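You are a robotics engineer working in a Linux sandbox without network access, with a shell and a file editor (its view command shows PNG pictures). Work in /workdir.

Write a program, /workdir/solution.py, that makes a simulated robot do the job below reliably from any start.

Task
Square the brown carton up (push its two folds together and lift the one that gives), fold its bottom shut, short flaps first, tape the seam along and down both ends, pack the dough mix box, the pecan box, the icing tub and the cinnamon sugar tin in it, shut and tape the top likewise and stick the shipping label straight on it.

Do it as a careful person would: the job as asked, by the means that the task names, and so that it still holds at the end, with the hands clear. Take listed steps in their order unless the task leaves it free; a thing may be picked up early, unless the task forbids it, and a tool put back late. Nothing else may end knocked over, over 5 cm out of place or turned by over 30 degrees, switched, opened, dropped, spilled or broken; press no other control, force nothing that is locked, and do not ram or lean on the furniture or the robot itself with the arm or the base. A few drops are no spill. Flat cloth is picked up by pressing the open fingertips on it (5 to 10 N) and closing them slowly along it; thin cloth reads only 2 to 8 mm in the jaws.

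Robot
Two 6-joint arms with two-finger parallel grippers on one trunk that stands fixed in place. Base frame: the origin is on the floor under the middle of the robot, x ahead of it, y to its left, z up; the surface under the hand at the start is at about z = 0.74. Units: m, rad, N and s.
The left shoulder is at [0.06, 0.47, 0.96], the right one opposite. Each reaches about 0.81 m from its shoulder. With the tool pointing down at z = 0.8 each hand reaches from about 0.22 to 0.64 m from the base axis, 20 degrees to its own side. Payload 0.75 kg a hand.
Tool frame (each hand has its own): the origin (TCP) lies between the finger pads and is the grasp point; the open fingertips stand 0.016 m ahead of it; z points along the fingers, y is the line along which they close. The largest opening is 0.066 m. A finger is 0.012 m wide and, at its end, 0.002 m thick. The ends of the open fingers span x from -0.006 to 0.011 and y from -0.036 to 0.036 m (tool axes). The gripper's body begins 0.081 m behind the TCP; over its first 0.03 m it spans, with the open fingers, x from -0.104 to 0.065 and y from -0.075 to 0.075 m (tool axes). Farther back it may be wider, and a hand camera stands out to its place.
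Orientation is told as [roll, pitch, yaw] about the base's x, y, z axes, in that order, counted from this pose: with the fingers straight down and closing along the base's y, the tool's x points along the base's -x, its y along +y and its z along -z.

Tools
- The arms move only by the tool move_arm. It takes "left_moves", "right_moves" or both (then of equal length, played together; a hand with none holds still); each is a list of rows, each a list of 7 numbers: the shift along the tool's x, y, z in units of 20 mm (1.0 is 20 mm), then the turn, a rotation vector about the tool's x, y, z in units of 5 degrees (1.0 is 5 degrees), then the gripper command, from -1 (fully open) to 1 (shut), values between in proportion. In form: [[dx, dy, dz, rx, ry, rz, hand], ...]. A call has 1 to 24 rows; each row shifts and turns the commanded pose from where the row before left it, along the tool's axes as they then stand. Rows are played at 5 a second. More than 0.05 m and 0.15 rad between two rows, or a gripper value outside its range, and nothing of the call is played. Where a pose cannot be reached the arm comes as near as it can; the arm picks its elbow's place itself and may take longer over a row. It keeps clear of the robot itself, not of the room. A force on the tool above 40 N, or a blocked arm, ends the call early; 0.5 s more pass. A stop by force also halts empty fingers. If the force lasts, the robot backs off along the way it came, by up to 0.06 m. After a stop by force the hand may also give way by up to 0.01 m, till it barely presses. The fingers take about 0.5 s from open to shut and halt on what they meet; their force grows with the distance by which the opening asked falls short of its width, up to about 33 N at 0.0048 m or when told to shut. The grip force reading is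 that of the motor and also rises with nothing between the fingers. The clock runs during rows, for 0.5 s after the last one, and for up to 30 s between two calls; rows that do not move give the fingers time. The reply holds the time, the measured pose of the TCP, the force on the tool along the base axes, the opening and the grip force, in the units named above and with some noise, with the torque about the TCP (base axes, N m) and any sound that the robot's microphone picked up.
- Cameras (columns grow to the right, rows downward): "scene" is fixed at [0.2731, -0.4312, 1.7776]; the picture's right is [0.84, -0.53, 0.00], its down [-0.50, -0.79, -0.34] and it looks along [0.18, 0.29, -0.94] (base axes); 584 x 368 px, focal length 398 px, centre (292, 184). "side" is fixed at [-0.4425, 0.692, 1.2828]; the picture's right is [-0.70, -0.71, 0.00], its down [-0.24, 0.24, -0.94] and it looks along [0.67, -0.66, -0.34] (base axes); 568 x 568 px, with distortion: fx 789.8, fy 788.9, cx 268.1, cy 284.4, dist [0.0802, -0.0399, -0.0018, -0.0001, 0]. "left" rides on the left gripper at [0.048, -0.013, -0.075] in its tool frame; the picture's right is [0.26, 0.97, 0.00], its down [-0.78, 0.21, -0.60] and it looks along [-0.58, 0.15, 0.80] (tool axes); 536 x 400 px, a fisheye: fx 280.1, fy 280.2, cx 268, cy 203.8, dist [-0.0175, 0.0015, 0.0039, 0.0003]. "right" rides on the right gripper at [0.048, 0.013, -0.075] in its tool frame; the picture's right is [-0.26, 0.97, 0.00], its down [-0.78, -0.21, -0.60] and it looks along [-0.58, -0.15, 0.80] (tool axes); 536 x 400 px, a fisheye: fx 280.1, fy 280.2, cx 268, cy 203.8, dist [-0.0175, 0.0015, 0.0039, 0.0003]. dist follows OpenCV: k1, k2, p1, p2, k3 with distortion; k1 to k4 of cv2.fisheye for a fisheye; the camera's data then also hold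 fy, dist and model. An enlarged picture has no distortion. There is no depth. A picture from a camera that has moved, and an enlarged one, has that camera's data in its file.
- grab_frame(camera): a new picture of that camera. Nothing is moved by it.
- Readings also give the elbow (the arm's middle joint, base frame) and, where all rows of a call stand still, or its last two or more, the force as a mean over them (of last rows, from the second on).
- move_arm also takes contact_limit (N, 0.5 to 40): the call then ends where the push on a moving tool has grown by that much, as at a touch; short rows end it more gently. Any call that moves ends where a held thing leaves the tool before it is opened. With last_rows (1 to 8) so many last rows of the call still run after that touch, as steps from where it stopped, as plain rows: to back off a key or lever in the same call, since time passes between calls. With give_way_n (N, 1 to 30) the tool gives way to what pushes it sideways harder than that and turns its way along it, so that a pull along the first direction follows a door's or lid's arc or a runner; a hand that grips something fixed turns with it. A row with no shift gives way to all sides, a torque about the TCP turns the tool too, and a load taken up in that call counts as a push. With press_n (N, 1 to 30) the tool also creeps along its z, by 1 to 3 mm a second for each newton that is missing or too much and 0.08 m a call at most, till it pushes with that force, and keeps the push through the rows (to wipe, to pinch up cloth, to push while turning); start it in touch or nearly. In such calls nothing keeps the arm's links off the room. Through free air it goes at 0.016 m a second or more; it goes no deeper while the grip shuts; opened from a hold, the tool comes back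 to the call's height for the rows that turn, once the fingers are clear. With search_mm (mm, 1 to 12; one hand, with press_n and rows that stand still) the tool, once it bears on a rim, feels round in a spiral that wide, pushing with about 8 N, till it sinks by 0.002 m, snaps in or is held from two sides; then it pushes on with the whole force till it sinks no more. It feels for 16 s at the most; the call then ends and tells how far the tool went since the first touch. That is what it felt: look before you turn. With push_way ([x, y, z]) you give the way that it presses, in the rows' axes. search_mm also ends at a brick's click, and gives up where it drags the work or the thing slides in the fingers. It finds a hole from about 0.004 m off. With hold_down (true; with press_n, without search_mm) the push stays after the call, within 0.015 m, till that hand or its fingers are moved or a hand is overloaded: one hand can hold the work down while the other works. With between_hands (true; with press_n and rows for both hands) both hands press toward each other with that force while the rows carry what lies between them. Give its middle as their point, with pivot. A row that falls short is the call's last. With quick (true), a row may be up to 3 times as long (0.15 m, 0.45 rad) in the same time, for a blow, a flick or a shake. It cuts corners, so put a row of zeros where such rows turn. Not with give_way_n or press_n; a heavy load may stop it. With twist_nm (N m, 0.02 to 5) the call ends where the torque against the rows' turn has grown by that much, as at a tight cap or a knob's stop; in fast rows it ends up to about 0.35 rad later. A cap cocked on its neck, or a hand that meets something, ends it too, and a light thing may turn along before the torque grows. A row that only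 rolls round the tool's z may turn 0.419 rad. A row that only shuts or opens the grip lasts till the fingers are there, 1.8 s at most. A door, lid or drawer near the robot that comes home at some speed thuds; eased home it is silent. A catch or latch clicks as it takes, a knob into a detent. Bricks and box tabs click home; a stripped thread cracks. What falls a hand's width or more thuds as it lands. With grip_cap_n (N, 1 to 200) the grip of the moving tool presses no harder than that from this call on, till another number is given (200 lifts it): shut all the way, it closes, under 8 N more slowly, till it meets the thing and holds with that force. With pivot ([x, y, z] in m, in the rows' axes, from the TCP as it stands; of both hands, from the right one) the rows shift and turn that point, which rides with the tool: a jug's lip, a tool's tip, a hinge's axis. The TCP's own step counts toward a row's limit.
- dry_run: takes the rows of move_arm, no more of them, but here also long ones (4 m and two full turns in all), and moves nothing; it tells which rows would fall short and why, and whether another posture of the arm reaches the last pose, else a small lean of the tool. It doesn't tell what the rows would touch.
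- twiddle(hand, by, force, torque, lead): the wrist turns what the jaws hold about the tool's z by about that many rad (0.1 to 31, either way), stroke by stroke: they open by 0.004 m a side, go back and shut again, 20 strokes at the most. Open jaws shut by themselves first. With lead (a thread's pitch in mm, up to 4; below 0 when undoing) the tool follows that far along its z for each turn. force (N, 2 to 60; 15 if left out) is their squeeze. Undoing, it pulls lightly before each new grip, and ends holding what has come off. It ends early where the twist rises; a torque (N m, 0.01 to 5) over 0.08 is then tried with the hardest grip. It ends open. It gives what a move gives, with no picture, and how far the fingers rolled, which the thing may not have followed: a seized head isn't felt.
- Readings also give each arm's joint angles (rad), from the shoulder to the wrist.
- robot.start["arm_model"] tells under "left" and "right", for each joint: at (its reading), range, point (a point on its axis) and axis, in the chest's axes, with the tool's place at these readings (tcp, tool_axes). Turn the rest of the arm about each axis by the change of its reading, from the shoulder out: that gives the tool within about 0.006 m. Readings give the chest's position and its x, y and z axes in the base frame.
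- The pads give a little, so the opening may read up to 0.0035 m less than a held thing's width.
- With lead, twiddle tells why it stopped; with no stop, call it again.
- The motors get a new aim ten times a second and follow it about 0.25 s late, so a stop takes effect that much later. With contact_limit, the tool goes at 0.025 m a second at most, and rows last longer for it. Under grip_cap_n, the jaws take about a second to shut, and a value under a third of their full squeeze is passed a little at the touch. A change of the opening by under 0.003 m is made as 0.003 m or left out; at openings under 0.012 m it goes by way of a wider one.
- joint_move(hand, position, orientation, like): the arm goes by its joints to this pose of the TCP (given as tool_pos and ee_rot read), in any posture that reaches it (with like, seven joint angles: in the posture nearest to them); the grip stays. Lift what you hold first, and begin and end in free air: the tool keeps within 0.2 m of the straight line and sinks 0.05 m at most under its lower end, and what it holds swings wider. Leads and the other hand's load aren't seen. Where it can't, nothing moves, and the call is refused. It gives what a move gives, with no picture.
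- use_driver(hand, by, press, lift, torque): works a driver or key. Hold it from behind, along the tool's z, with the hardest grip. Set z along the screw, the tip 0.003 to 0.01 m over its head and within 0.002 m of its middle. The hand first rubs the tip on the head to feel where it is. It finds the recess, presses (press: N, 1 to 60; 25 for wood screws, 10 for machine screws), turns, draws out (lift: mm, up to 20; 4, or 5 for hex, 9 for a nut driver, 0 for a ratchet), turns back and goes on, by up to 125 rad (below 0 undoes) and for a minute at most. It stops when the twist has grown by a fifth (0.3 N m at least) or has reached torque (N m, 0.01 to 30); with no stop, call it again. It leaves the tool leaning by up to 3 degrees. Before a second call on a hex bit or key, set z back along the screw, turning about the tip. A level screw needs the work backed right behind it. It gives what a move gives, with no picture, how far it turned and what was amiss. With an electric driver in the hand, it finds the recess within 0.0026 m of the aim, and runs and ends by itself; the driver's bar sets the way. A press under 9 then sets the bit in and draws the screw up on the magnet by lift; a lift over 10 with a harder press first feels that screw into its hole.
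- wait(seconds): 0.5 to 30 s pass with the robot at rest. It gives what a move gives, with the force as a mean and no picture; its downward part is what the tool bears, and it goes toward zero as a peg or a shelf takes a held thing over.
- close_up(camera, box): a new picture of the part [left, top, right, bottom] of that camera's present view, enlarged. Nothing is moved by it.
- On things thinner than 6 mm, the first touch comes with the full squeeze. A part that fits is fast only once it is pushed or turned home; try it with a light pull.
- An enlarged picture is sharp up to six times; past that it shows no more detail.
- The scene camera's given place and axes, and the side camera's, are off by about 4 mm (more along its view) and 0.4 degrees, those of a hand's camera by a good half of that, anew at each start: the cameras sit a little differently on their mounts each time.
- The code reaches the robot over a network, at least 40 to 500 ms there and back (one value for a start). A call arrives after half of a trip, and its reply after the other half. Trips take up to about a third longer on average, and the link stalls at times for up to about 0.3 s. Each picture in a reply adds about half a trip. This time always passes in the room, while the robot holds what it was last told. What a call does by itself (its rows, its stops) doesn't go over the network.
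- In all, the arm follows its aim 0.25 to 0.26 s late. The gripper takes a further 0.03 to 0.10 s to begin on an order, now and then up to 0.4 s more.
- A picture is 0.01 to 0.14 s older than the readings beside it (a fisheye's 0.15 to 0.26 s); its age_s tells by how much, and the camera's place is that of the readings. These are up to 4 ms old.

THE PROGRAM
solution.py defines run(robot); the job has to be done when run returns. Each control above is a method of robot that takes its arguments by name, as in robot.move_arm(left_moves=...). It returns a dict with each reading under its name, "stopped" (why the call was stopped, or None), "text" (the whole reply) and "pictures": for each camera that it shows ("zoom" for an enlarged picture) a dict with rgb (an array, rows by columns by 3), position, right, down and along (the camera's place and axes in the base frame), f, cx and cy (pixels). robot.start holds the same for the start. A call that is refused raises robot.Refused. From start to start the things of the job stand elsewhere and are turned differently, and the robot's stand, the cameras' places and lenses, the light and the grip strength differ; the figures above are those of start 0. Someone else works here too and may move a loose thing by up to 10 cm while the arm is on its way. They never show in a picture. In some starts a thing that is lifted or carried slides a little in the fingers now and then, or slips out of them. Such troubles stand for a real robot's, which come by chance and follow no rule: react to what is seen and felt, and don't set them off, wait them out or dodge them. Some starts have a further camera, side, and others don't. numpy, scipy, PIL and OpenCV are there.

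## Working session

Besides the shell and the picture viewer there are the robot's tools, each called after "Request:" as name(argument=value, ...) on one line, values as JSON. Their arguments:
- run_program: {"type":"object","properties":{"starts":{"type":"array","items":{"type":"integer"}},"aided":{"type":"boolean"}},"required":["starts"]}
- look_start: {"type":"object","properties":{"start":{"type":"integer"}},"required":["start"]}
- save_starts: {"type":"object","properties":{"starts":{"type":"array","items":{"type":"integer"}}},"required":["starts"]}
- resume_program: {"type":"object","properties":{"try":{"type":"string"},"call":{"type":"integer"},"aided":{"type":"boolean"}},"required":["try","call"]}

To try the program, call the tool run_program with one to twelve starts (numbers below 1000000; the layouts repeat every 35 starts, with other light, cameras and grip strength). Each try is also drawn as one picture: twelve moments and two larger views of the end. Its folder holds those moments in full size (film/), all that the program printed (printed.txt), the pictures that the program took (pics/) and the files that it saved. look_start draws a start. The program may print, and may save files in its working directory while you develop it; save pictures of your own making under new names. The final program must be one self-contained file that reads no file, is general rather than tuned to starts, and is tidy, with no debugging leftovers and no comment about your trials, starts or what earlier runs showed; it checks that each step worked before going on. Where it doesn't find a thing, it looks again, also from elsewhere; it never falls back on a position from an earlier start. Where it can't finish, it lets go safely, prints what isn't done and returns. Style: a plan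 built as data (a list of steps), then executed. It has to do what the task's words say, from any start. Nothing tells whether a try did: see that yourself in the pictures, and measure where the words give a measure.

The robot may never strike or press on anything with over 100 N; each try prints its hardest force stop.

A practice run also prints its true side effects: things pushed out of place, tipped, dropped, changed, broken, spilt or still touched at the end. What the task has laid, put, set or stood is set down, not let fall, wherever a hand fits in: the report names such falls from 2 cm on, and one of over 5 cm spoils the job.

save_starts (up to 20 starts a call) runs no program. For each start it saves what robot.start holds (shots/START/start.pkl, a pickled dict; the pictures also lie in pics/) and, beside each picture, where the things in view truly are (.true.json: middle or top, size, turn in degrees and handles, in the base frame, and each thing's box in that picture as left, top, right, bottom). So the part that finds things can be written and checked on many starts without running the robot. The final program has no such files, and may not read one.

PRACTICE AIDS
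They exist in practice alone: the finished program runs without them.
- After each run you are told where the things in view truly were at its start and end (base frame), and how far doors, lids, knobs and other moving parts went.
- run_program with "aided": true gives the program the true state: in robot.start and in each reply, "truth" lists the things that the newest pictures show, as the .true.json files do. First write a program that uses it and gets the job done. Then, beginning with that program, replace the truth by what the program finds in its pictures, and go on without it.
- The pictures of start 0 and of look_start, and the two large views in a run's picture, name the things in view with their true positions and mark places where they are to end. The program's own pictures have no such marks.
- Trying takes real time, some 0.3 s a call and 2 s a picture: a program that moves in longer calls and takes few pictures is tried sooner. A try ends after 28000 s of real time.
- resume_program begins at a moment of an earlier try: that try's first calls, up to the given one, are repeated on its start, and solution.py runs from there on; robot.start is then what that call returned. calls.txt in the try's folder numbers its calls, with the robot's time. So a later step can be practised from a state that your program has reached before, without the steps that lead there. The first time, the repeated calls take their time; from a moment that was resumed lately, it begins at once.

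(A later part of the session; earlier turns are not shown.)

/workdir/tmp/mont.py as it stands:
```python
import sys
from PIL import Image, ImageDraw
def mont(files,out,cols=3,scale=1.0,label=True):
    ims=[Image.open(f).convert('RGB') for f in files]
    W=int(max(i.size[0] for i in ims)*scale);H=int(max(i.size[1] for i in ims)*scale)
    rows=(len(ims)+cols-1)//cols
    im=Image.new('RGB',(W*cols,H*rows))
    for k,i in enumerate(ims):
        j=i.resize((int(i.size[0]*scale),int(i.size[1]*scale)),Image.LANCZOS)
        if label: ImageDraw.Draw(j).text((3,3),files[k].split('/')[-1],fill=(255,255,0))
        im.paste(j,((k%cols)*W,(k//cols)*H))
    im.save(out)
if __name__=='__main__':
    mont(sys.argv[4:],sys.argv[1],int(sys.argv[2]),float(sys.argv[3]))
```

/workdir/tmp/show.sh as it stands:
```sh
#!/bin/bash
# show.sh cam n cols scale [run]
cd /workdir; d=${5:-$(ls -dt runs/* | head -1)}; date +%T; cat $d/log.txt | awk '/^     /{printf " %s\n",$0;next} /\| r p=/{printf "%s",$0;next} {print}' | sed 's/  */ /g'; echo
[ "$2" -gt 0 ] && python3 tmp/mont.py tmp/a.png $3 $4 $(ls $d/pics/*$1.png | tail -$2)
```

Request:
resume_program(try="026_start24", call=52, aided=true)

```text
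start 24: the program ran to its end; ended at 100 s after 37 calls; force stops 0; side effects: kit carton back is still touched; kit carton right bottom is still touched; picture: runs/031_start24/film.png
truly, at the start (base frame, m): brown carton middle [0.382, -0.01, 0.742], turned -92.0 degrees; dough mix box middle [0.395, 0.377, 0.779], turned -72.0 degrees; brown carton inside top [0.332, -0.008, 0.828], turned -92.0 degrees; pecan box middle [0.33, 0.262, 0.771], turned -72.0 degrees; icing tub middle [0.302, 0.378, 0.774], turned -75.0 degrees; cinnamon sugar tin middle [0.424, 0.265, 0.78], turned -75.0 degrees; shipping label middle [0.524, 0.175, 0.815], turned -99.0 degrees; brown carton left wall middle [0.383, 0.026, 0.749], turned to 2.0 degrees (shut 90.0, open 0.0); brown carton left bottom flap middle [0.288, 0.029, 0.749], turned to 0.0 degrees (shut 90.0, open 0.0); brown carton front bottom flap middle [0.283, -0.006, 0.742], turned to 0.0 degrees (shut 90.0, open 0.0); packing board middle [0.361, 0.323, 0.742], turned -75.0 degrees; brown carton back wall middle [0.375, -0.179, 0.752], turned to 178.0 degrees (shut 90.0, open 0.0); brown carton back bottom flap middle [0.277, -0.176, 0.752], turned to 0.0 degrees (shut 90.0, open 0.0); brown carton left top flap middle [0.478, 0.022, 0.749], turned to 0.0 degrees (shut 90.0, open 0.0); brown carton front top flap middle [0.481, -0.013, 0.742], turned to 0.0 degrees (shut 90.0, open 0.0); brown carton back top flap middle [0.474, -0.183, 0.752], turned to 0.0 degrees (shut 90.0, open 0.0)
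truly, at the end (base frame, m): brown carton middle [0.373, -0.178, 0.742], turned -100.0 degrees; dough mix box middle [0.395, 0.377, 0.779], turned -72.0 degrees; pecan box middle [0.33, 0.262, 0.771], turned -72.0 degrees; icing tub middle [0.302, 0.378, 0.774], turned -75.0 degrees; cinnamon sugar tin middle [0.424, 0.265, 0.78], turned -75.0 degrees; shipping label middle [0.524, 0.175, 0.815], turned -99.0 degrees; brown carton right bottom flap middle [0.255, -0.304, 0.825], turned to 2.1 degrees (shut 90.0, open 0.0); brown carton left wall middle [0.39, -0.082, 0.826], turned to 73.0 degrees (shut 90.0, open 0.0); brown carton right wall middle [0.348, -0.322, 0.824], turned to 73.0 degrees (shut 90.0, open 0.0); brown carton back wall middle [0.365, -0.227, 0.908], turned to 107.0 degrees (shut 90.0, open 0.0); brown carton back bottom flap middle [0.267, -0.21, 0.908], turned to 0.0 degrees (shut 90.0, open 0.0); brown carton left top flap middle [0.483, -0.099, 0.826], turned to 0.0 degrees (shut 90.0, open 0.0); brown carton left bottom flap middle [0.296, -0.066, 0.826], turned to 0.0 degrees (shut 90.0, open 0.0); brown carton back top flap middle [0.462, -0.244, 0.908], turned to 0.0 degrees (shut 90.0, open 0.0); brown carton right top flap middle [0.442, -0.339, 0.824], turned to -0.0 degrees (shut 90.0, open 0.0); brown carton front top flap middle [0.471, -0.195, 0.742], turned to 0.3 degrees (shut 90.0, open 0.0)
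truly, parts that move: brown carton left wall turns from 90 (shut) to 0 (open) degrees: 2 at the start, 2 to 86.7 on the way, 73 at the end; brown carton left bottom flap turns from 90 (shut) to 0 (open) degrees: 0 at the start, 0 to 0 on the way, 0 at the end; brown carton front bottom flap turns from 90 (shut) to 0 (open) degrees: 0 at the start, 0 to 0.1 on the way, 0.1 at the end; brown carton back wall turns from 90 (shut) to 0 (open) degrees: 178 at the start, 93.3 to 178 on the way, 107 at the end; brown carton back bottom flap turns from 90 (shut) to 0 (open) degrees: 0 at the start, 0 to 0 on the way, 0 at the end; brown carton left top flap turns from 90 (shut) to 0 (open) degrees: 0 at the start, 0 to 0 on the way, 0 at the end; brown carton front top flap turns from 90 (shut) to 0 (open) degrees: 0 at the start, 0 to 0.3 on the way, 0.3 at the end; brown carton back top flap turns from 90 (shut) to 0 (open) degrees: 0 at the start, 0 to 0 on the way, 0 at the end
```

```bash
cd /workdir; tmp/show.sh side 12 4 0.5 | grep -v snap | cut -c1-260
```

```text
14:15:56
hold t=79.5 | l p=[ 382 -121 929] e=[-1 0 3] F=[ 11 -17 2] w=65.9 | r p=[ 328 -366 1029] e=[0 1 2] F=[8 3 1] w=0.0 BOX[0.38, -0.181, 0.742] yaw-93.0 tilt0 lw=86.7 rw=86.7
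beside t=84.5 | l p=[ 382 -120 929] e=[0 0 0] F=[ 9 -15 1] w=65.9 | r p=[ 268 -363 896] e=[0 0 0] F=[ 1 -3 4] w=0.0 ['right hand out of reach, approached as far as the arm can: row 4 (row 4: joint 6 at its end (1 is at the shoulder); short by 0.02 m and 0.017 
to 40 t=85.4 | l p=[ 382 -120 929] e=[0 0 0] F=[ 8 -14 0] w=65.9 | r p=[ 268 -362 895] e=[0 0 0] F=[ 0 -1 4] w=0.0 ['right hand out of reach, approached as far as the arm can: row 1 (row 1: joint 6 at its end (1 is at the shoulder); short by 0.006 m and 0.017 
to -20 t=86.2 | l p=[ 382 -120 929] e=[0 0 0] F=[ 9 -13 0] w=65.9 | r p=[ 268 -360 894] e=[0 0 0] F=[ 0 -3 0] w=0.0 ['right hand out of reach, approached as far as the arm can: row 1 (row 1: joint 6 at its end (1 is at the shoulder); short by 0.006 m and 0.017
to 90 t=87.1 | l p=[ 382 -120 929] e=[0 0 0] F=[ 8 -12 0] w=65.9 | r p=[ 269 -359 895] e=[0 0 0] F=[ 1 -4 -1] w=0.0 ['right hand out of reach, approached as far as the arm can: row 1 (row 1: joint 6 at its end (1 is at the shoulder); short by 0.006 m and 0.017
to 10 t=88.0 | l p=[ 382 -120 929] e=[0 0 0] F=[ 8 -12 -1] w=65.9 | r p=[ 272 -358 895] e=[0 0 0] F=[ 3 -3 5] w=0.0 ['right hand out of reach, approached as far as the arm can: row 1 (row 1: joint 6 at its end (1 is at the shoulder); short by 0.006 m and 0.035
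to 110 t=88.8 | l p=[ 382 -120 929] e=[0 0 0] F=[ 8 -12 1] w=65.9 | r p=[ 272 -357 895] e=[0 0 0] F=[ 3 -3 1] w=0.0 ['right hand out of reach, approached as far as the arm can: row 1 (row 1: joint 6 at its end (1 is at the shoulder); short by 0.006 m and 0.017
to 120 t=89.8 | l p=[ 382 -120 930] e=[0 0 0] F=[ 7 -10 0] w=65.9 | r p=[ 273 -356 895] e=[0 0 0] F=[ 4 -4 -4] w=0.0 ['right hand out of reach, approached as far as the arm can: row 1 (row 1: joint 6 at its end (1 is at the shoulder); short by 0.006 m and 0.03
to 130 t=90.7 | l p=[ 382 -120 930] e=[0 0 0] F=[ 7 -10 -1] w=65.9 | r p=[ 275 -354 895] e=[0 0 0] F=[ 5 -3 -6] w=0.0 ['right hand out of reach, approached as far as the arm can: row 1 (row 1: joint 6 at its end (1 is at the shoulder); short by 0.006 m and 0.0
to 140 t=91.5 | l p=[ 382 -120 930] e=[0 0 0] F=[ 7 -10 1] w=65.9 | r p=[ 276 -354 896] e=[0 0 0] F=[ 4 -3 -9] w=0.0 ['right hand out of reach, approached as far as the arm can: row 1 (row 1: joint 6 at its end (1 is at the shoulder); short by 0.006 m and 0.05
to 40 t=92.4 | l p=[ 382 -120 930] e=[0 0 0] F=[ 7 -10 0] w=65.9 | r p=[ 278 -352 896] e=[0 0 0] F=[ 4 -4 -1] w=0.0 ['right hand out of reach, approached as far as the arm can: row 1 (row 1: joint 6 at its end (1 is at the shoulder); short by 0.007 m and 0.035
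left up t=94.3 | l p=[ 378 -116 984] e=[-3 4 24] F=[ 0 1 -2] w=65.9 | r p=[ 277 -351 896] e=[0 0 0] F=[ 4 -3 -8] w=0.0 BOX[0.38, -0.181, 0.742] yaw-93.0 tilt0 lw=86.7 rw=86.7
shear t=97.8 | l p=[386 -64 920] e=[ 0 -3 20] F=[-10 13 -2] w=65.9 | r p=[ 277 -350 895] e=[-1 0 -1] F=[ 4 -4 -8] w=0.0 BOX[0.38, -0.181, 0.742] yaw-93.0 tilt0 lw=85.2 rw=85.2
shear t=99.1 | l p=[386 -84 919] e=[ 1 -3 19] F=[-10 15 -1] w=65.9 | r p=[ 277 -350 895] e=[-1 1 -1] F=[ 4 -3 -7] w=0.0 BOX[0.38, -0.181, 0.742] yaw-93.0 tilt0 lw=79.2 rw=79.2
shear t=100.4 | l p=[ 389 -101 919] e=[ 5 0 19] F=[-10 15 -1] w=65.6 | r p=[ 277 -351 895] e=[-1 0 -1] F=[ 4 -2 -8] w=0.0 BOX[0.373, -0.178, 0.742] yaw-100.0 tilt0 lw=73 rbf=2.1 rw=73
```

View /workdir/tmp/a.png

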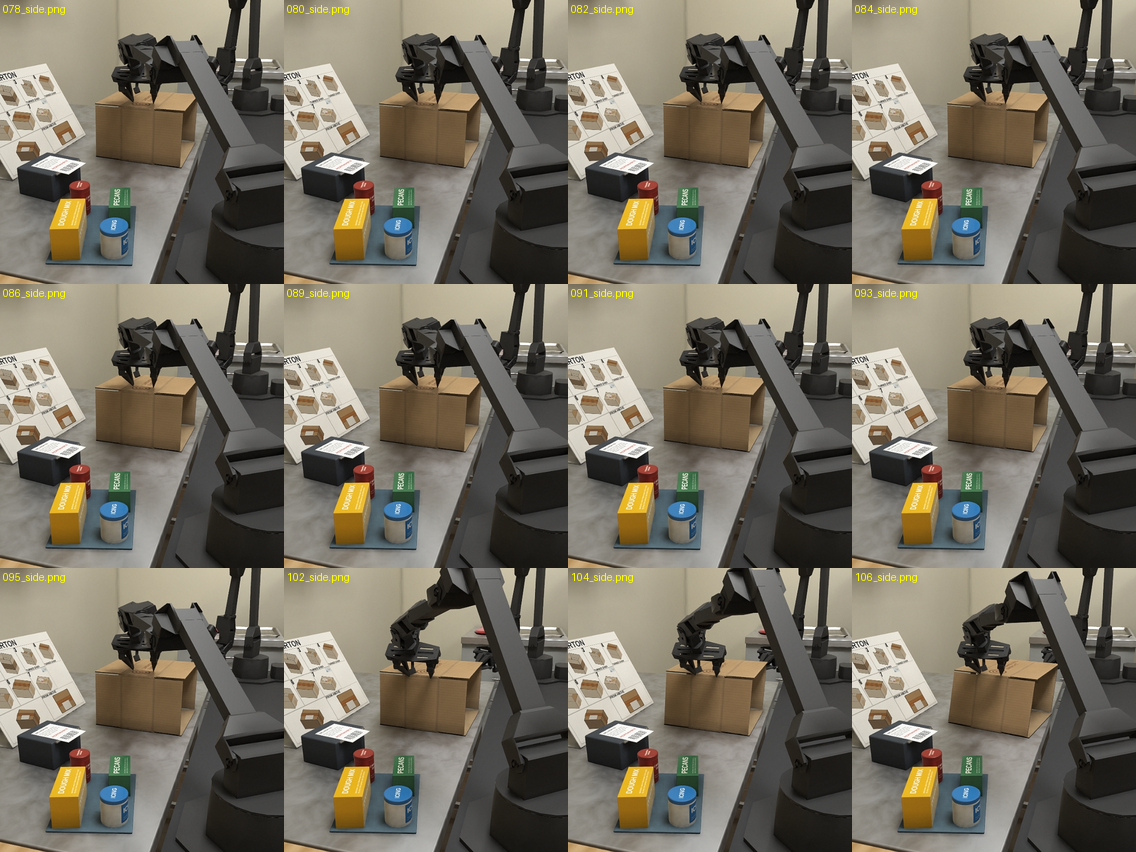

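```bash
cd /workdir; echo ------; cat src/a_geom.py; echo ------; cat src/b_arms.py; echo ------; cat src/dev.py
```

```text
------
import numpy as np
import cv2
from scipy.spatial.transform import Rotation
from scipy.optimize import least_squares

DEG = np.pi / 180
UP = np.array([0.0, 0.0, 1.0])
JOINTS = [0, 1, 3, 4, 5, 6]
TOOL_DOWN = np.diag([-1.0, 1.0, -1.0])


def vec(*a):
    return np.array(a, float)


def unit(v):
    v = np.asarray(v, float)
    return v / np.linalg.norm(v)


def turn(axis, degrees):
    return Rotation.from_rotvec(unit(axis) * degrees * DEG).as_matrix()


def rotvec(R):
    return Rotation.from_matrix(R).as_rotvec()


def rotmat(v):
    return Rotation.from_rotvec(v).as_matrix()


def frame(z, y=None, x=None):
    """Tool axes with the fingers along z, and y (or x) as near the given direction as may be."""
    z = unit(z)
    if y is not None:
        y = unit(y - z * np.dot(y, z))
        x = np.cross(y, z)
    else:
        x = unit(x - z * np.dot(x, z))
        y = np.cross(z, x)
    return np.column_stack([x, y, z])


class Chain:
    """Closed-form kinematics of one arm, with its sizes taken from the robot's arm model."""

    def __init__(self, model, chest):
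        at, limits = np.array(model['at'])[JOINTS], np.array(model['range'])[JOINTS]
        points, axes = np.array(model['point'])[JOINTS] + chest, np.array(model['axis'])[JOINTS]
        self.shoulder, elbow, wrist = points[1], points[2], points[4]
        self.upper = np.linalg.norm(elbow - self.shoulder)
        self.fore = np.linalg.norm(wrist - elbow)
        self.palm = np.linalg.norm(np.array(model['tcp']) + chest - wrist)
        self.crook = np.arccos((elbow - self.shoulder)[2] / self.upper) * np.sign(
            np.dot(elbow - self.shoulder, np.cross(axes[1], UP))) - at[1]
        self.sign = np.sign(vec(axes[0][2], 1, 1, np.dot(axes[3], wrist - elbow), 1,
                                np.dot(axes[5], model['tool_axes'][2])))
        self.low, self.high = limits.T

    def forward(self, q):
        """Tool position and axes, wrist and elbow for (an array of) joint angles."""
        a = np.asarray(q, float) * self.sign

        def link(pitch):
            return np.stack([np.cos(a[..., 0]) * np.sin(pitch), np.sin(a[..., 0]) * np.sin(pitch), np.cos(pitch)], -1)

        elbow = self.shoulder + self.upper * link(a[..., 1] + self.crook)
        wrist = elbow + self.fore * link(a[..., 1] + a[..., 2])
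        R = (Rotation.from_euler('ZY', np.stack([a[..., 0], a[..., 1] + a[..., 2]], -1))
             * Rotation.from_euler('ZYZ', a[..., 3:])).as_matrix()
        return wrist + self.palm * R[..., 2], R, wrist, elbow

    def inverse(self, p, R, flipped=False):
        """Joint angles for (arrays of) poses, and the room they leave to the ends of the reach and the joints."""
        p, R = np.asarray(p, float), np.asarray(R, float)
        w = p - self.palm * R[..., 2] - self.shoulder
        out, span = np.hypot(w[..., 0], w[..., 1]), np.linalg.norm(w, axis=-1)
        knee = np.arccos(np.clip((span ** 2 - self.upper ** 2 - self.fore ** 2) / (2 * self.upper * self.fore), -1, 1))
        lean = np.arctan2(out, w[..., 2]) - np.arctan2(self.fore * np.sin(knee), self.upper + self.fore * np.cos(knee))
        head = np.arctan2(w[..., 1], w[..., 0])
        M = np.swapaxes(Rotation.from_euler('ZY', np.stack([head, lean + knee], -1)).as_matrix(), -1, -2) @ R
        s = -1.0 if flipped else 1.0
        q = self.sign * np.stack([head, lean - self.crook, knee + self.crook,
                                  np.arctan2(s * M[..., 1, 2], s * M[..., 0, 2]),
                                  s * np.arccos(np.clip(M[..., 2, 2], -1, 1)),
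                                  np.arctan2(s * M[..., 2, 1], -s * M[..., 2, 0])], -1)
        room = np.minimum(q - self.low, self.high - q).min(-1)
        return q, np.minimum(room, 15 * (self.upper + self.fore - span))

    def jacobian(self, q):
        """How the tool's position changes with each joint angle."""
        p = self.forward(q + 1e-5 * np.eye(7, 6, -1))[0]
        return (p[1:] - p[0]).T / 1e-5

    def nearest(self, p, R, near):
        """The joint angles for one pose that lie nearest to given ones."""
        return min((self.inverse(p, R, f) for f in (False, True)), key=lambda s: np.abs(s[0] - near).sum())


class View:
    """A picture with its camera."""

    def __init__(self, pic):
        self.rgb = np.asarray(pic['rgb'], np.uint8) if 'rgb' in pic else None
        self.p = np.array(pic['position'], float)
        u, _, vt = np.linalg.svd(np.column_stack([pic['right'], pic['down'], pic['along']]))
        self.R = u @ vt
        self.f = vec(pic['f'], pic.get('fy', pic['f']))
        self.c = vec(pic['cx'], pic['cy'])
        self.fish = pic.get('model') == 'fisheye'
        self.k = np.array(pic.get('dist', [0] * 5), float)

    def bend(self, a):
        k = self.k
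        return a * (1 + k[0] * a ** 2 + k[1] * a ** 4 + k[2] * a ** 6 + k[3] * a ** 8)

    def project(self, P):
        c = (np.asarray(P, float) - self.p) @ self.R
        if self.fish:
            r = np.hypot(c[..., 0], c[..., 1]) + 1e-12
            xy = c[..., :2] * (self.bend(np.minimum(np.arctan2(r, c[..., 2]), 1.7)) / r)[..., None]
        else:
            xy = c[..., :2] / np.maximum(c[..., 2:], 1e-6)
            r2 = (xy ** 2).sum(-1, keepdims=True)
            xy = xy * (1 + self.k[0] * r2 + self.k[1] * r2 ** 2)
        return xy * self.f + self.c - 0.5

    def ray(self, uv):
        xy = (np.asarray(uv, float) + 0.5 - self.c) / self.f
        r = np.linalg.norm(xy, axis=-1, keepdims=True) + 1e-12
        a = r.copy()
        if self.fish:
            for _ in range(5):
                a = a * r / self.bend(a)
            c = np.concatenate([xy / r * np.sin(a), np.cos(a)], -1)
        else:
            for _ in range(5):
                a = r / (1 + self.k[0] * a ** 2 + self.k[1] * a ** 4)
            c = np.concatenate([xy / r * a, np.ones_like(a)], -1)
        return (c / np.linalg.norm(c, axis=-1, keepdims=True)) @ self.R.T

    def on_level(self, uv, z):
        d = self.ray(uv)
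        return self.p + d * ((z - self.p[2]) / d[..., 2:])
------
class Unfinished(Exception):
    """A step could not be completed."""


OPEN, SHUT = -1.0, 1.0
NO_PUSH = np.zeros(3)
STIFFNESS = vec(68, 900, 900, 100, 400, 40)
STICTION = vec(2, 0, 7, 4, 4.5, 2.5) / 1000, vec(0, 27, 0, 0, 0, 0) / 1000
SAG = vec(0, 4, 7, 0, 0, 0) / 1000, vec(0, 30, 0, 0, 0, 0) / 1000


def jaw(width):
    """The gripper command for an opening."""
    return float(np.clip(1 - 2 * width / 0.066, -1, 1))


class Pose:
    """A wanted place and axes of a tool, with its grip (None: as it is) and the force it is to exert."""

    def __init__(self, p, R, grip=None, push=NO_PUSH):
        self.p, self.R, self.grip, self.push = np.array(p, float), np.array(R, float), grip, np.array(push, float)

    def but(self, shift=0.0, **changes):
        return Pose(**{**vars(self), 'p': self.p + shift, **changes})

    def toward(self, other, part):
        return Pose(self.p + (other.p - self.p) * part, self.R @ rotmat(rotvec(self.R.T @ other.R) * part),
                    self.grip if other.grip is None else other.grip, self.push + (other.push - self.push) * part)


def holding(point, R, offset, grip=None, push=NO_PUSH):
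    """The pose that brings a point given in the tool's frame to a point of the room."""
    return Pose(point - R @ offset, R, grip, push)


class Hand:
    """One arm: its readings, the pose it is meant to have, and the command that makes up for its soft joints."""

    def __init__(self, name, start):
        self.name = name
        self.chain = Chain(start['arm_model'][name], np.array(start['chest position']))
        self.read(start)
        self.goal, self.goal_q = Pose(self.p, self.R, OPEN), self.q
        self.aim_p, self.aim_R = self.p, TOOL_DOWN
        self.way, self.trim = np.zeros(6), np.zeros(6)

    def read(self, reply):
        n = self.name
        self.p = np.array(reply[n + '_tool_pos'])
        self.R = Rotation.from_euler('xyz', reply[n + '_ee_rot']).as_matrix() @ TOOL_DOWN
        self.q = self.chain.nearest(self.p, self.R, np.array(reply[n + '_joint angles'])[JOINTS])[0]
        self.force = np.array(reply[n + '_ft_force'])
        self.width = reply[n + '_gripper_width']

    def halted(self):
        self.aim_p, self.aim_R = self.p, self.R
        self.goal, self.goal_q = Pose(self.p, self.R, self.goal.grip), self.q

    def row(self, pose):
        """The row of move_arm that leads on to a pose."""
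        q = self.chain.nearest(pose.p, pose.R, self.goal_q)[0]
        change = q - self.goal_q
        self.way = np.clip(self.way + change / 0.002, -1, 1)
        self.trim *= np.exp(-np.abs(change).max() / 0.5)
        self.goal, self.goal_q = pose, q
        strain = self.chain.jacobian(q).T @ pose.push / STIFFNESS
        out = np.linalg.norm((pose.p - 0.15 * pose.R[:, 2] - self.chain.shoulder)[:2])
        lag = (STICTION[0] + STICTION[1] * out) * self.way - SAG[0] - SAG[1] * out
        p, R, _, _ = self.chain.forward(q + lag + self.trim + strain)
        shift, twist = self.aim_R.T @ (p - self.aim_p), rotvec(self.aim_R.T @ R)
        part = 1 / max(1, np.linalg.norm(shift) / 0.049, np.linalg.norm(twist) / 0.148)
        self.aim_p, self.aim_R = self.aim_p + self.aim_R @ shift * part, self.aim_R @ rotmat(twist * part)
        return [float(v) for v in (*shift * part / 0.02, *twist * part / (5 * DEG), pose.grip)]

    def correct(self):
        """Take the present lag of the joints into the next commands."""
        lag = self.goal_q - self.q
        self.way = np.where(np.abs(lag) > 0.002, np.sign(lag), self.way)
        self.trim = np.clip(self.trim + lag, -0.06, 0.06)


class Arms:
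    """Moves the hands through poses given in the base frame."""

    def __init__(self, robot):
        self.robot = robot
        self.left, self.right = self.hands = Hand('left', robot.start), Hand('right', robot.start)
        self.reply = robot.start

    def take(self, reply):
        self.reply = reply
        for hand in self.hands:
            hand.read(reply)
        return reply['stopped'] or ('out of reach' if 'out of reach' in reply['text'] else None)

    def play(self, paths, **options):
        """Play equally long lists of poses, one pose a row. Returns why it was stopped, if it was."""
        for first in range(0, len(next(iter(paths.values()))), 24):
            rows = {hand.name + '_moves': [hand.row(pose) for pose in path[first:first + 24]]
                    for hand, path in paths.items()}
            stopped = self.take(self.robot.move_arm(**rows, **options))
            if stopped:
                for hand in self.hands:
                    hand.halted()
                return stopped
        return None

    def jump(self, hand, pose):
        """Go to a pose by the joints."""
        q = hand.chain.nearest(pose.p, pose.R, hand.q)[0]
        angles = Rotation.from_matrix(pose.R @ TOOL_DOWN.T).as_euler('xyz')
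        self.take(self.robot.joint_move(hand=hand.name, position=pose.p.tolist(), orientation=angles.tolist(),
                                        like=np.insert(q, 2, 0).tolist()))
        hand.goal, hand.goal_q = pose.but(grip=hand.goal.grip), q
        hand.aim_p, hand.aim_R = pose.p, pose.R

    def move(self, left=None, right=None, step=0.03, spin=6.0, **options):
        """Go through waypoints on straight lines; both hands pass theirs together."""
        ways = {h: (w if isinstance(w, list) else [w]) for h, w in zip(self.hands, (left, right)) if w is not None}
        paths = {h: [h.goal] for h in ways}
        for k in range(max(len(w) for w in ways.values())):
            legs = {h: (paths[h][-1], w[min(k, len(w) - 1)]) for h, w in ways.items()}
            n = int(np.ceil(max(max(1, np.linalg.norm(b.p - a.p) / step, np.linalg.norm(b.push - a.push) / 4,
                                    np.linalg.norm(rotvec(a.R.T @ b.R)) / (spin * DEG)) for a, b in legs.values())))
            for h, (a, b) in legs.items():
                paths[h] += [a.toward(b, i / n) for i in range(1, n + 1)]
        return self.play({h: path[1:] for h, path in paths.items()}, **options)

    def go(self, hand, way, **options):
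        return self.move(**{hand.name: way}, **options)

    def settle(self, *hands, within=0.002):
        """Bring hands that are in free air onto their poses."""
        for _ in range(3):
            off = [h for h in hands if np.linalg.norm(h.p - h.goal.p) > within]
            if not off:
                return
            for hand in off:
                hand.correct()
            self.play({h: [h.goal] for h in off})

    def feel(self, hand, way, most, stride=0.003):
        """Creep along a direction till the hand comes no farther. Returns how far it got, or None."""
        first, lag = hand.goal, []
        for gone in np.arange(stride, most + stride, stride):
            self.go(hand, first.but(way * gone))
            lag.append((hand.goal.p - hand.p) @ way)
            if lag[-1] - min(lag) > 0.0028:
                gone -= lag[-1] - min(lag)
                self.go(hand, first.but(way * gone))
                return gone
        return None

    def swing(self, hand, *postures, pace=0.1):
        """Go through postures (joint angles) on straight lines in the joints' space."""
        q, path = hand.goal_q, []
        for goal in postures:
            p, R, _, _ = hand.chain.forward(np.linspace(q, goal, 50))
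            turned = Rotation.from_matrix(R[1:] @ np.swapaxes(R[:-1], 1, 2)).magnitude().max() * 49
            moved = np.linalg.norm(np.diff(p, axis=0), axis=1).max() * 49
            n = int(np.ceil(max(1, turned / pace, moved / (0.3 * pace), np.abs(goal - q).max() / (1.5 * pace))))
            p, R, _, _ = hand.chain.forward(np.linspace(q, goal, n + 1)[1:])
            path += [Pose(a, b, hand.goal.grip) for a, b in zip(p, R)]
            q = goal
        return self.play({hand: path})

    def grip(self, hand, value, **options):
        return self.play({hand: [hand.goal.but(grip=value)] * 2}, **options)

    def look(self, camera):
        return View(self.robot.grab_frame(camera=camera)['pictures'][camera])

    def zoom(self, camera, box):
        return View(self.robot.close_up(camera=camera, box=[float(v) for v in box])['pictures']['zoom'])


------


np.set_printoptions(precision=4, suppress=True, linewidth=200)
GUN=0
LOG=open('log.txt','a')
def log(*a):
    print(*a,file=LOG,flush=True)
def truth(r,name):
    for t in r.get('truth',[]):
        if t['name']==name: return t
def zoom_at(A,cam,view,P,half):
    u,v=view.project(P); H,W=view.rgb.shape[:2]
    hw=half; hh=half*H/W
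    u=np.clip(u,hw,W-hw); v=np.clip(v,hh,H-hh)
    return A.zoom(cam,[u-hw,v-hh,u+hw,v+hh])
def brief(r):
    o=[]
    for t in r.get('truth',[]):
        n=t['name']
        if n=='brown carton': o.append(f"BOX{t['centre']} yaw{t['yaw']} tilt{t['tilt']}")
        elif 'now' in t and (abs(t['now'])>1.9 and 'back wall' not in n): o.append(''.join(w[0] if w!='back' else 'K' for w in n.split()[2:])+'=%g'%t['now'])
        elif "gun" in n and GUN: o.append(f"GUN{t['centre']} yaw{t['yaw']} tilt{t['tilt']}")
        elif 'tape' in n: o.append(str(t))
    return ' '.join(sorted(o))
def state(A,tag):
    s=f"{tag} t={A.reply['t']} "
    for h in (A.left,A.right):
        s+=f"| {h.name[0]} p={np.round(h.p*1000).astype(int)} e={np.round((h.p-h.goal.p)*1000).astype(int)} F={np.round(h.force).astype(int)} w={h.width*1000:.1f} "
    log(s,A.reply['stopped'] or '',[l for l in A.reply['text'].split('\n') if 'sound' in l or 'short' in l or 'heard' in l] or '')
    log('     ',brief(A.reply))
def snap(A,tag,cams=('side',)):
    for c in cams:
        r=A.robot.grab_frame(camera=c)
    log('  snap',tag,brief(r))
    return r
def carton(r):
    t=truth(r,'brown carton'); c=np.array(t['centre'])
    u=turn(UP,t['yaw'])@vec(-1,0,0)
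    w=truth(r,'brown carton left wall') or truth(r,'brown carton right wall')
    return c,u,np.cross(u,UP),(w['now'] if w else None)
```

```bash
cd /workdir; cat src/exp10.py; echo ------; cat src/exp15.py; echo -----; cat tmp/show.sh; cat tmp/util.py; cat tmp/t1.py; ls runs | tail -5; ls runs/026_start24 | head -20
```

```text
def square(A):
    L,R=A.left,A.right
    c,u,v,_=carton(A.robot.start); c[2]=0.74
    def P(a,b,w): return c+a*u+b*v+w*UP
    def lt(p,T,F=0,Fz=0,w=0.066):
        Rt=frame(-UP*np.cos(T*DEG)-u*np.sin(T*DEG),y=u)
        return holding(p,Rt,vec(0.004,w/2,0.016),jaw(w),-F*u+Fz*UP)
    def rt(p,T,F=0,Fz=0):
        Rt=frame(-UP*np.cos(T*DEG)+u*np.sin(T*DEG),y=u)
        return holding(p,Rt,vec(0.004,-0.033,0.016),OPEN,F*u+Fz*UP)
    def tip(h): return ((h.p+h.R@vec(0.004,h.width/2*(1 if h is L else -1),0.016))-c)@np.column_stack([u,v,UP])
    TL,TR,b=25,20,0.0
    A.jump(L,L.goal); A.jump(R,R.goal)
    A.move(left=lt(P(0.135,b,0.2),TL),right=rt(P(-0.305,b,0.2),TR))
    A.move(left=lt(P(0.135,b,0.012),TL),right=rt(P(-0.305,b,0.012),TR),step=0.015); A.settle(L,R); state(A,'near')
    A.feel(L,-UP,0.03); A.feel(R,-UP,0.03); state(A,'down')
    zl,zr=tip(L)[2],tip(R)[2]; log('table',zl,zr)
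    for hl,hr in ((-0.001,0.007),(-0.001,0.009),(-0.001,0.005)):
        A.move(left=lt(P(0.13,b,zl+hl),TL),right=rt(P(-0.295,b,zr+hr),TR),step=0.005); A.settle(R,within=0.001)
        log('  H0',tip(L)-vec(0,0,zl),tip(R)-vec(0,0,zr))
        A.move(left=lt(P(0.12,b,zl+hl),TL,3),right=rt(P(-0.29,b,zr+hr),TR,3),step=0.003)
        log('  H1',tip(L)-vec(0,0,zl),tip(R)-vec(0,0,zr))
        A.move(left=lt(P(0.12,b,zl+hl),TL,22),right=rt(P(-0.29,b,zr+hr),TR,22),step=0.003); state(A,'sq %g %g'%(hl,hr))
        log('  H2',tip(L)-vec(0,0,zl),tip(R)-vec(0,0,zr))
        def C(g): return P(-0.12-0.17*np.cos(g*DEG),b,zr+0.004+0.17*np.sin(g*DEG))
        A.move(left=lt(P(0.12,b,zl+hl),TL,22),right=rt(C(14),TR,22,2),step=0.005); state(A,' lift')
        log('  H3',tip(L)-vec(0,0,zl),tip(R)-vec(0,0,zr))
        g=carton(A.reply)[3]
        if g>6: break
        A.move(left=lt(P(0.12,b,zl+hl),TL,5),right=rt(C(2),TR,5),step=0.005)
        A.move(left=lt(P(0.13,b,zl+hl),TL,0),right=rt(P(-0.30,b,zr+hr),TR,0),step=0.005); state(A,' rel')
        c,u,v,_=carton(A.reply); c[2]=0.74
    A.move(left=[lt(P(0.12,b,zl+hl),TL+10,18,0,w) for w in np.linspace(0.066,0,12)],right=rt(C(14),TR,18,1)); state(A,'shut')
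    for g,F in ((20,18),(30,14),(45,9),(60,5),(75,3),(88,2)):
        s=0.13*(1-np.cos(g*DEG))
        A.move(left=lt(P(0.12-s,b,zl+0.002),max(TL+10,g-35),F,0,0),right=rt(C(g)-s*u,TR,F,0.5),step=0.006); state(A,'g%d'%g)
        log('  H',tip(L)-vec(0,0,zl),tip(R)-vec(0,0,zr))
    snap(A,'')
    c,u,v,g0=carton(A.reply); c[2]=0.74
    if g0<60: return
    def top(g,press,back=0):
        s=0.17-0.022/np.sin(g*DEG)
        return rt(P(-0.124-s*np.cos(g*DEG)-back,0,0.004+s*np.sin(g*DEG)-press),TR)
    A.move(right=top(g0,0.006),step=0.004); state(A,'press'); snap(A,'')
    A.move(left=[lt(P(0.16,0,0.05),40,w=0),lt(P(0.27,0,0.28),30,w=0)]); state(A,'left off'); snap(A,'')
    for g in (100,110,120,130,140):
        A.move(right=top(g,0.008),step=0.006); state(A,'o%d'%g); snap(A,'')
    for g in (130,120,110,100,90,80,70):
        A.move(right=top(g,0.004 if g>100 else -0.005),step=0.008); state(A,'b%d'%g)
    A.move(right=top(70,-0.08),step=0.008); state(A,'up'); snap(A,'')
    A.take(A.robot.wait(seconds=10)); state(A,'waited')
def run(robot):
    A=Arms(robot); square(A)
------
def run(robot):
    A=Arms(robot); L,R=A.left,A.right
    A.jump(L,L.goal); A.jump(R,R.goal)
    r=snap(A,'',('scene','side'))
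    c,u,v,g=carton(r); c[2]=0.74
    def P(a,b,w): return c+a*u+b*v+w*UP
    A.move(left=Pose(P(0.06,0,0.26),frame(-UP-0.6*u,y=v),OPEN),right=R.goal.but(vec(-0.05,-0.08,0.03),grip=SHUT))
    A.move(left=Pose(P(0.06,0,0.186),frame(-UP-0.6*u,y=v),OPEN),step=0.01); state(A,'hold')
    def fl(a,r=0.045,off=0.006):
        d=-v*np.cos(a*DEG)+u*np.sin(a*DEG); n=-u*np.cos(a*DEG)-v*np.sin(a*DEG)
        yaw=np.interp(a,[0,90,135],[60,20,5]); z=v*np.cos(yaw*DEG)+u*np.sin(yaw*DEG)-0.3*UP
        return holding(P(-0.124,-0.052,0.075)+r*d+off*n,frame(z,x=-UP),vec(0.004,0,0.016),SHUT)
    A.move(right=fl(0,off=0.06).but(0.15*UP)); A.move(right=fl(0,off=0.04)); state(A,'beside'); snap(A,'')
    for seq in ((0,20,40),(20,0,-20),(0,30,60,90),(70,50,30,10),(40,70,100,110),(120,),(130,),(140,),(120,100,80,60,40)):
        A.move(right=[fl(a,off=0.002) for a in seq],step=0.008); state(A,'to %d'%seq[-1]); snap(A,'')
    A.move(right=fl(40,off=0.04))
    A.move(left=L.goal.but(0.03*UP)); state(A,'left up')
    A.move(left=Pose(P(0.15,0,0.21),frame(-UP-0.8*u,y=v),OPEN)); A.move(left=Pose(P(0.15,0,0.16),frame(-UP-0.8*u,y=v),OPEN))
    for a in (0.12,0.10,0.08):
        A.move(left=Pose(P(a,0,0.16),frame(-UP-0.8*u,y=v),OPEN),step=0.008); state(A,'shear'); snap(A,'')
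-----
#!/bin/bash
# show.sh cam n cols scale [run]
cd /workdir; d=${5:-$(ls -dt runs/* | head -1)}; date +%T; cat $d/log.txt | awk '/^     /{printf " %s\n",$0;next} /\| r p=/{printf "%s",$0;next} {print}' | sed 's/  */ /g'; echo
[ "$2" -gt 0 ] && python3 tmp/mont.py tmp/a.png $3 $4 $(ls $d/pics/*$1.png | tail -$2)
import sys,json,glob,os
exec(open('/workdir/src/a_geom.py').read())
from PIL import Image
np.set_printoptions(precision=4, suppress=True, linewidth=200)
def load(f):
    d=json.load(open(f.replace('.png','.json'))); d['rgb']=np.array(Image.open(f).convert('RGB')); return View(d)
def rect(v,c,yaw,z,xr,yr,res,grid=0.02):
    xs=np.arange(xr[0],xr[1],res); ys=np.arange(yr[1],yr[0],-res)
    X,Y=np.meshgrid(xs,ys); P=np.stack([X,Y,0*X],-1)@turn(UP,yaw).T+vec(c[0],c[1],z)
    uv=v.project(P).astype(np.float32)
    im=cv2.remap(v.rgb,uv[...,0],uv[...,1],cv2.INTER_CUBIC)
    if grid:
        o=im.copy()
        for g in np.arange(-1,1,grid):
            i=int(round((g-xr[0])/res)); j=int(round((yr[1]-g)/res))
            if 0<=i<im.shape[1]: o[:,i]=(0,255,255); cv2.putText(o,'%d'%round(g*1000),(i+2,12),0,0.4,(255,255,0))
            if 0<=j<im.shape[0]: o[j]=(0,255,255); cv2.putText(o,'%d'%round(g*1000),(2,j-2),0,0.4,(255,255,0))
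        im=cv2.addWeighted(im,0.4,o,0.6,0)
    return im
def last(): return sorted(glob.glob('/workdir/runs/*'))[-1]
exec(open('tmp/util.py').read()); import pickle
st=pickle.load(open('shots/24/start.pkl','rb'))
ch={n:Chain(st['arm_model'][n],np.array(st['chest position'])) for n in ('left','right')}
print(ch['left'].low,ch['left'].high)
u=vec(0,1,0); v=vec(1,0,0)
for n,s in (('left',1),('right',-1)):
  for beta in (30,45):
    for m in (1,-1):
      for fl in (False,):
        o=[]
        for th in (0,30,60,90,120):
            d=-v*np.cos(th*DEG)+UP*np.sin(th*DEG)
            z=-s*u*np.cos(beta*DEG)-d*np.sin(beta*DEG); R=frame(z,x=-m*d)
            p=vec(0.40,-0.12,0.74+0.12+0.06*np.sin(th*DEG*1.5))+s*u*0.124-R@vec(0.004,0,0.016)
            q,room=ch[n].inverse(p,R,fl); o.append('%s %.2f'%(np.round(q[3:]/DEG).astype(int),room))
        print(n,beta,m,' | '.join(o))
027_start24
028_start24
029_start24
030_start24
031_start24
calls.txt
film
film.png
log.txt
pics
printed.txt
solution.py
```

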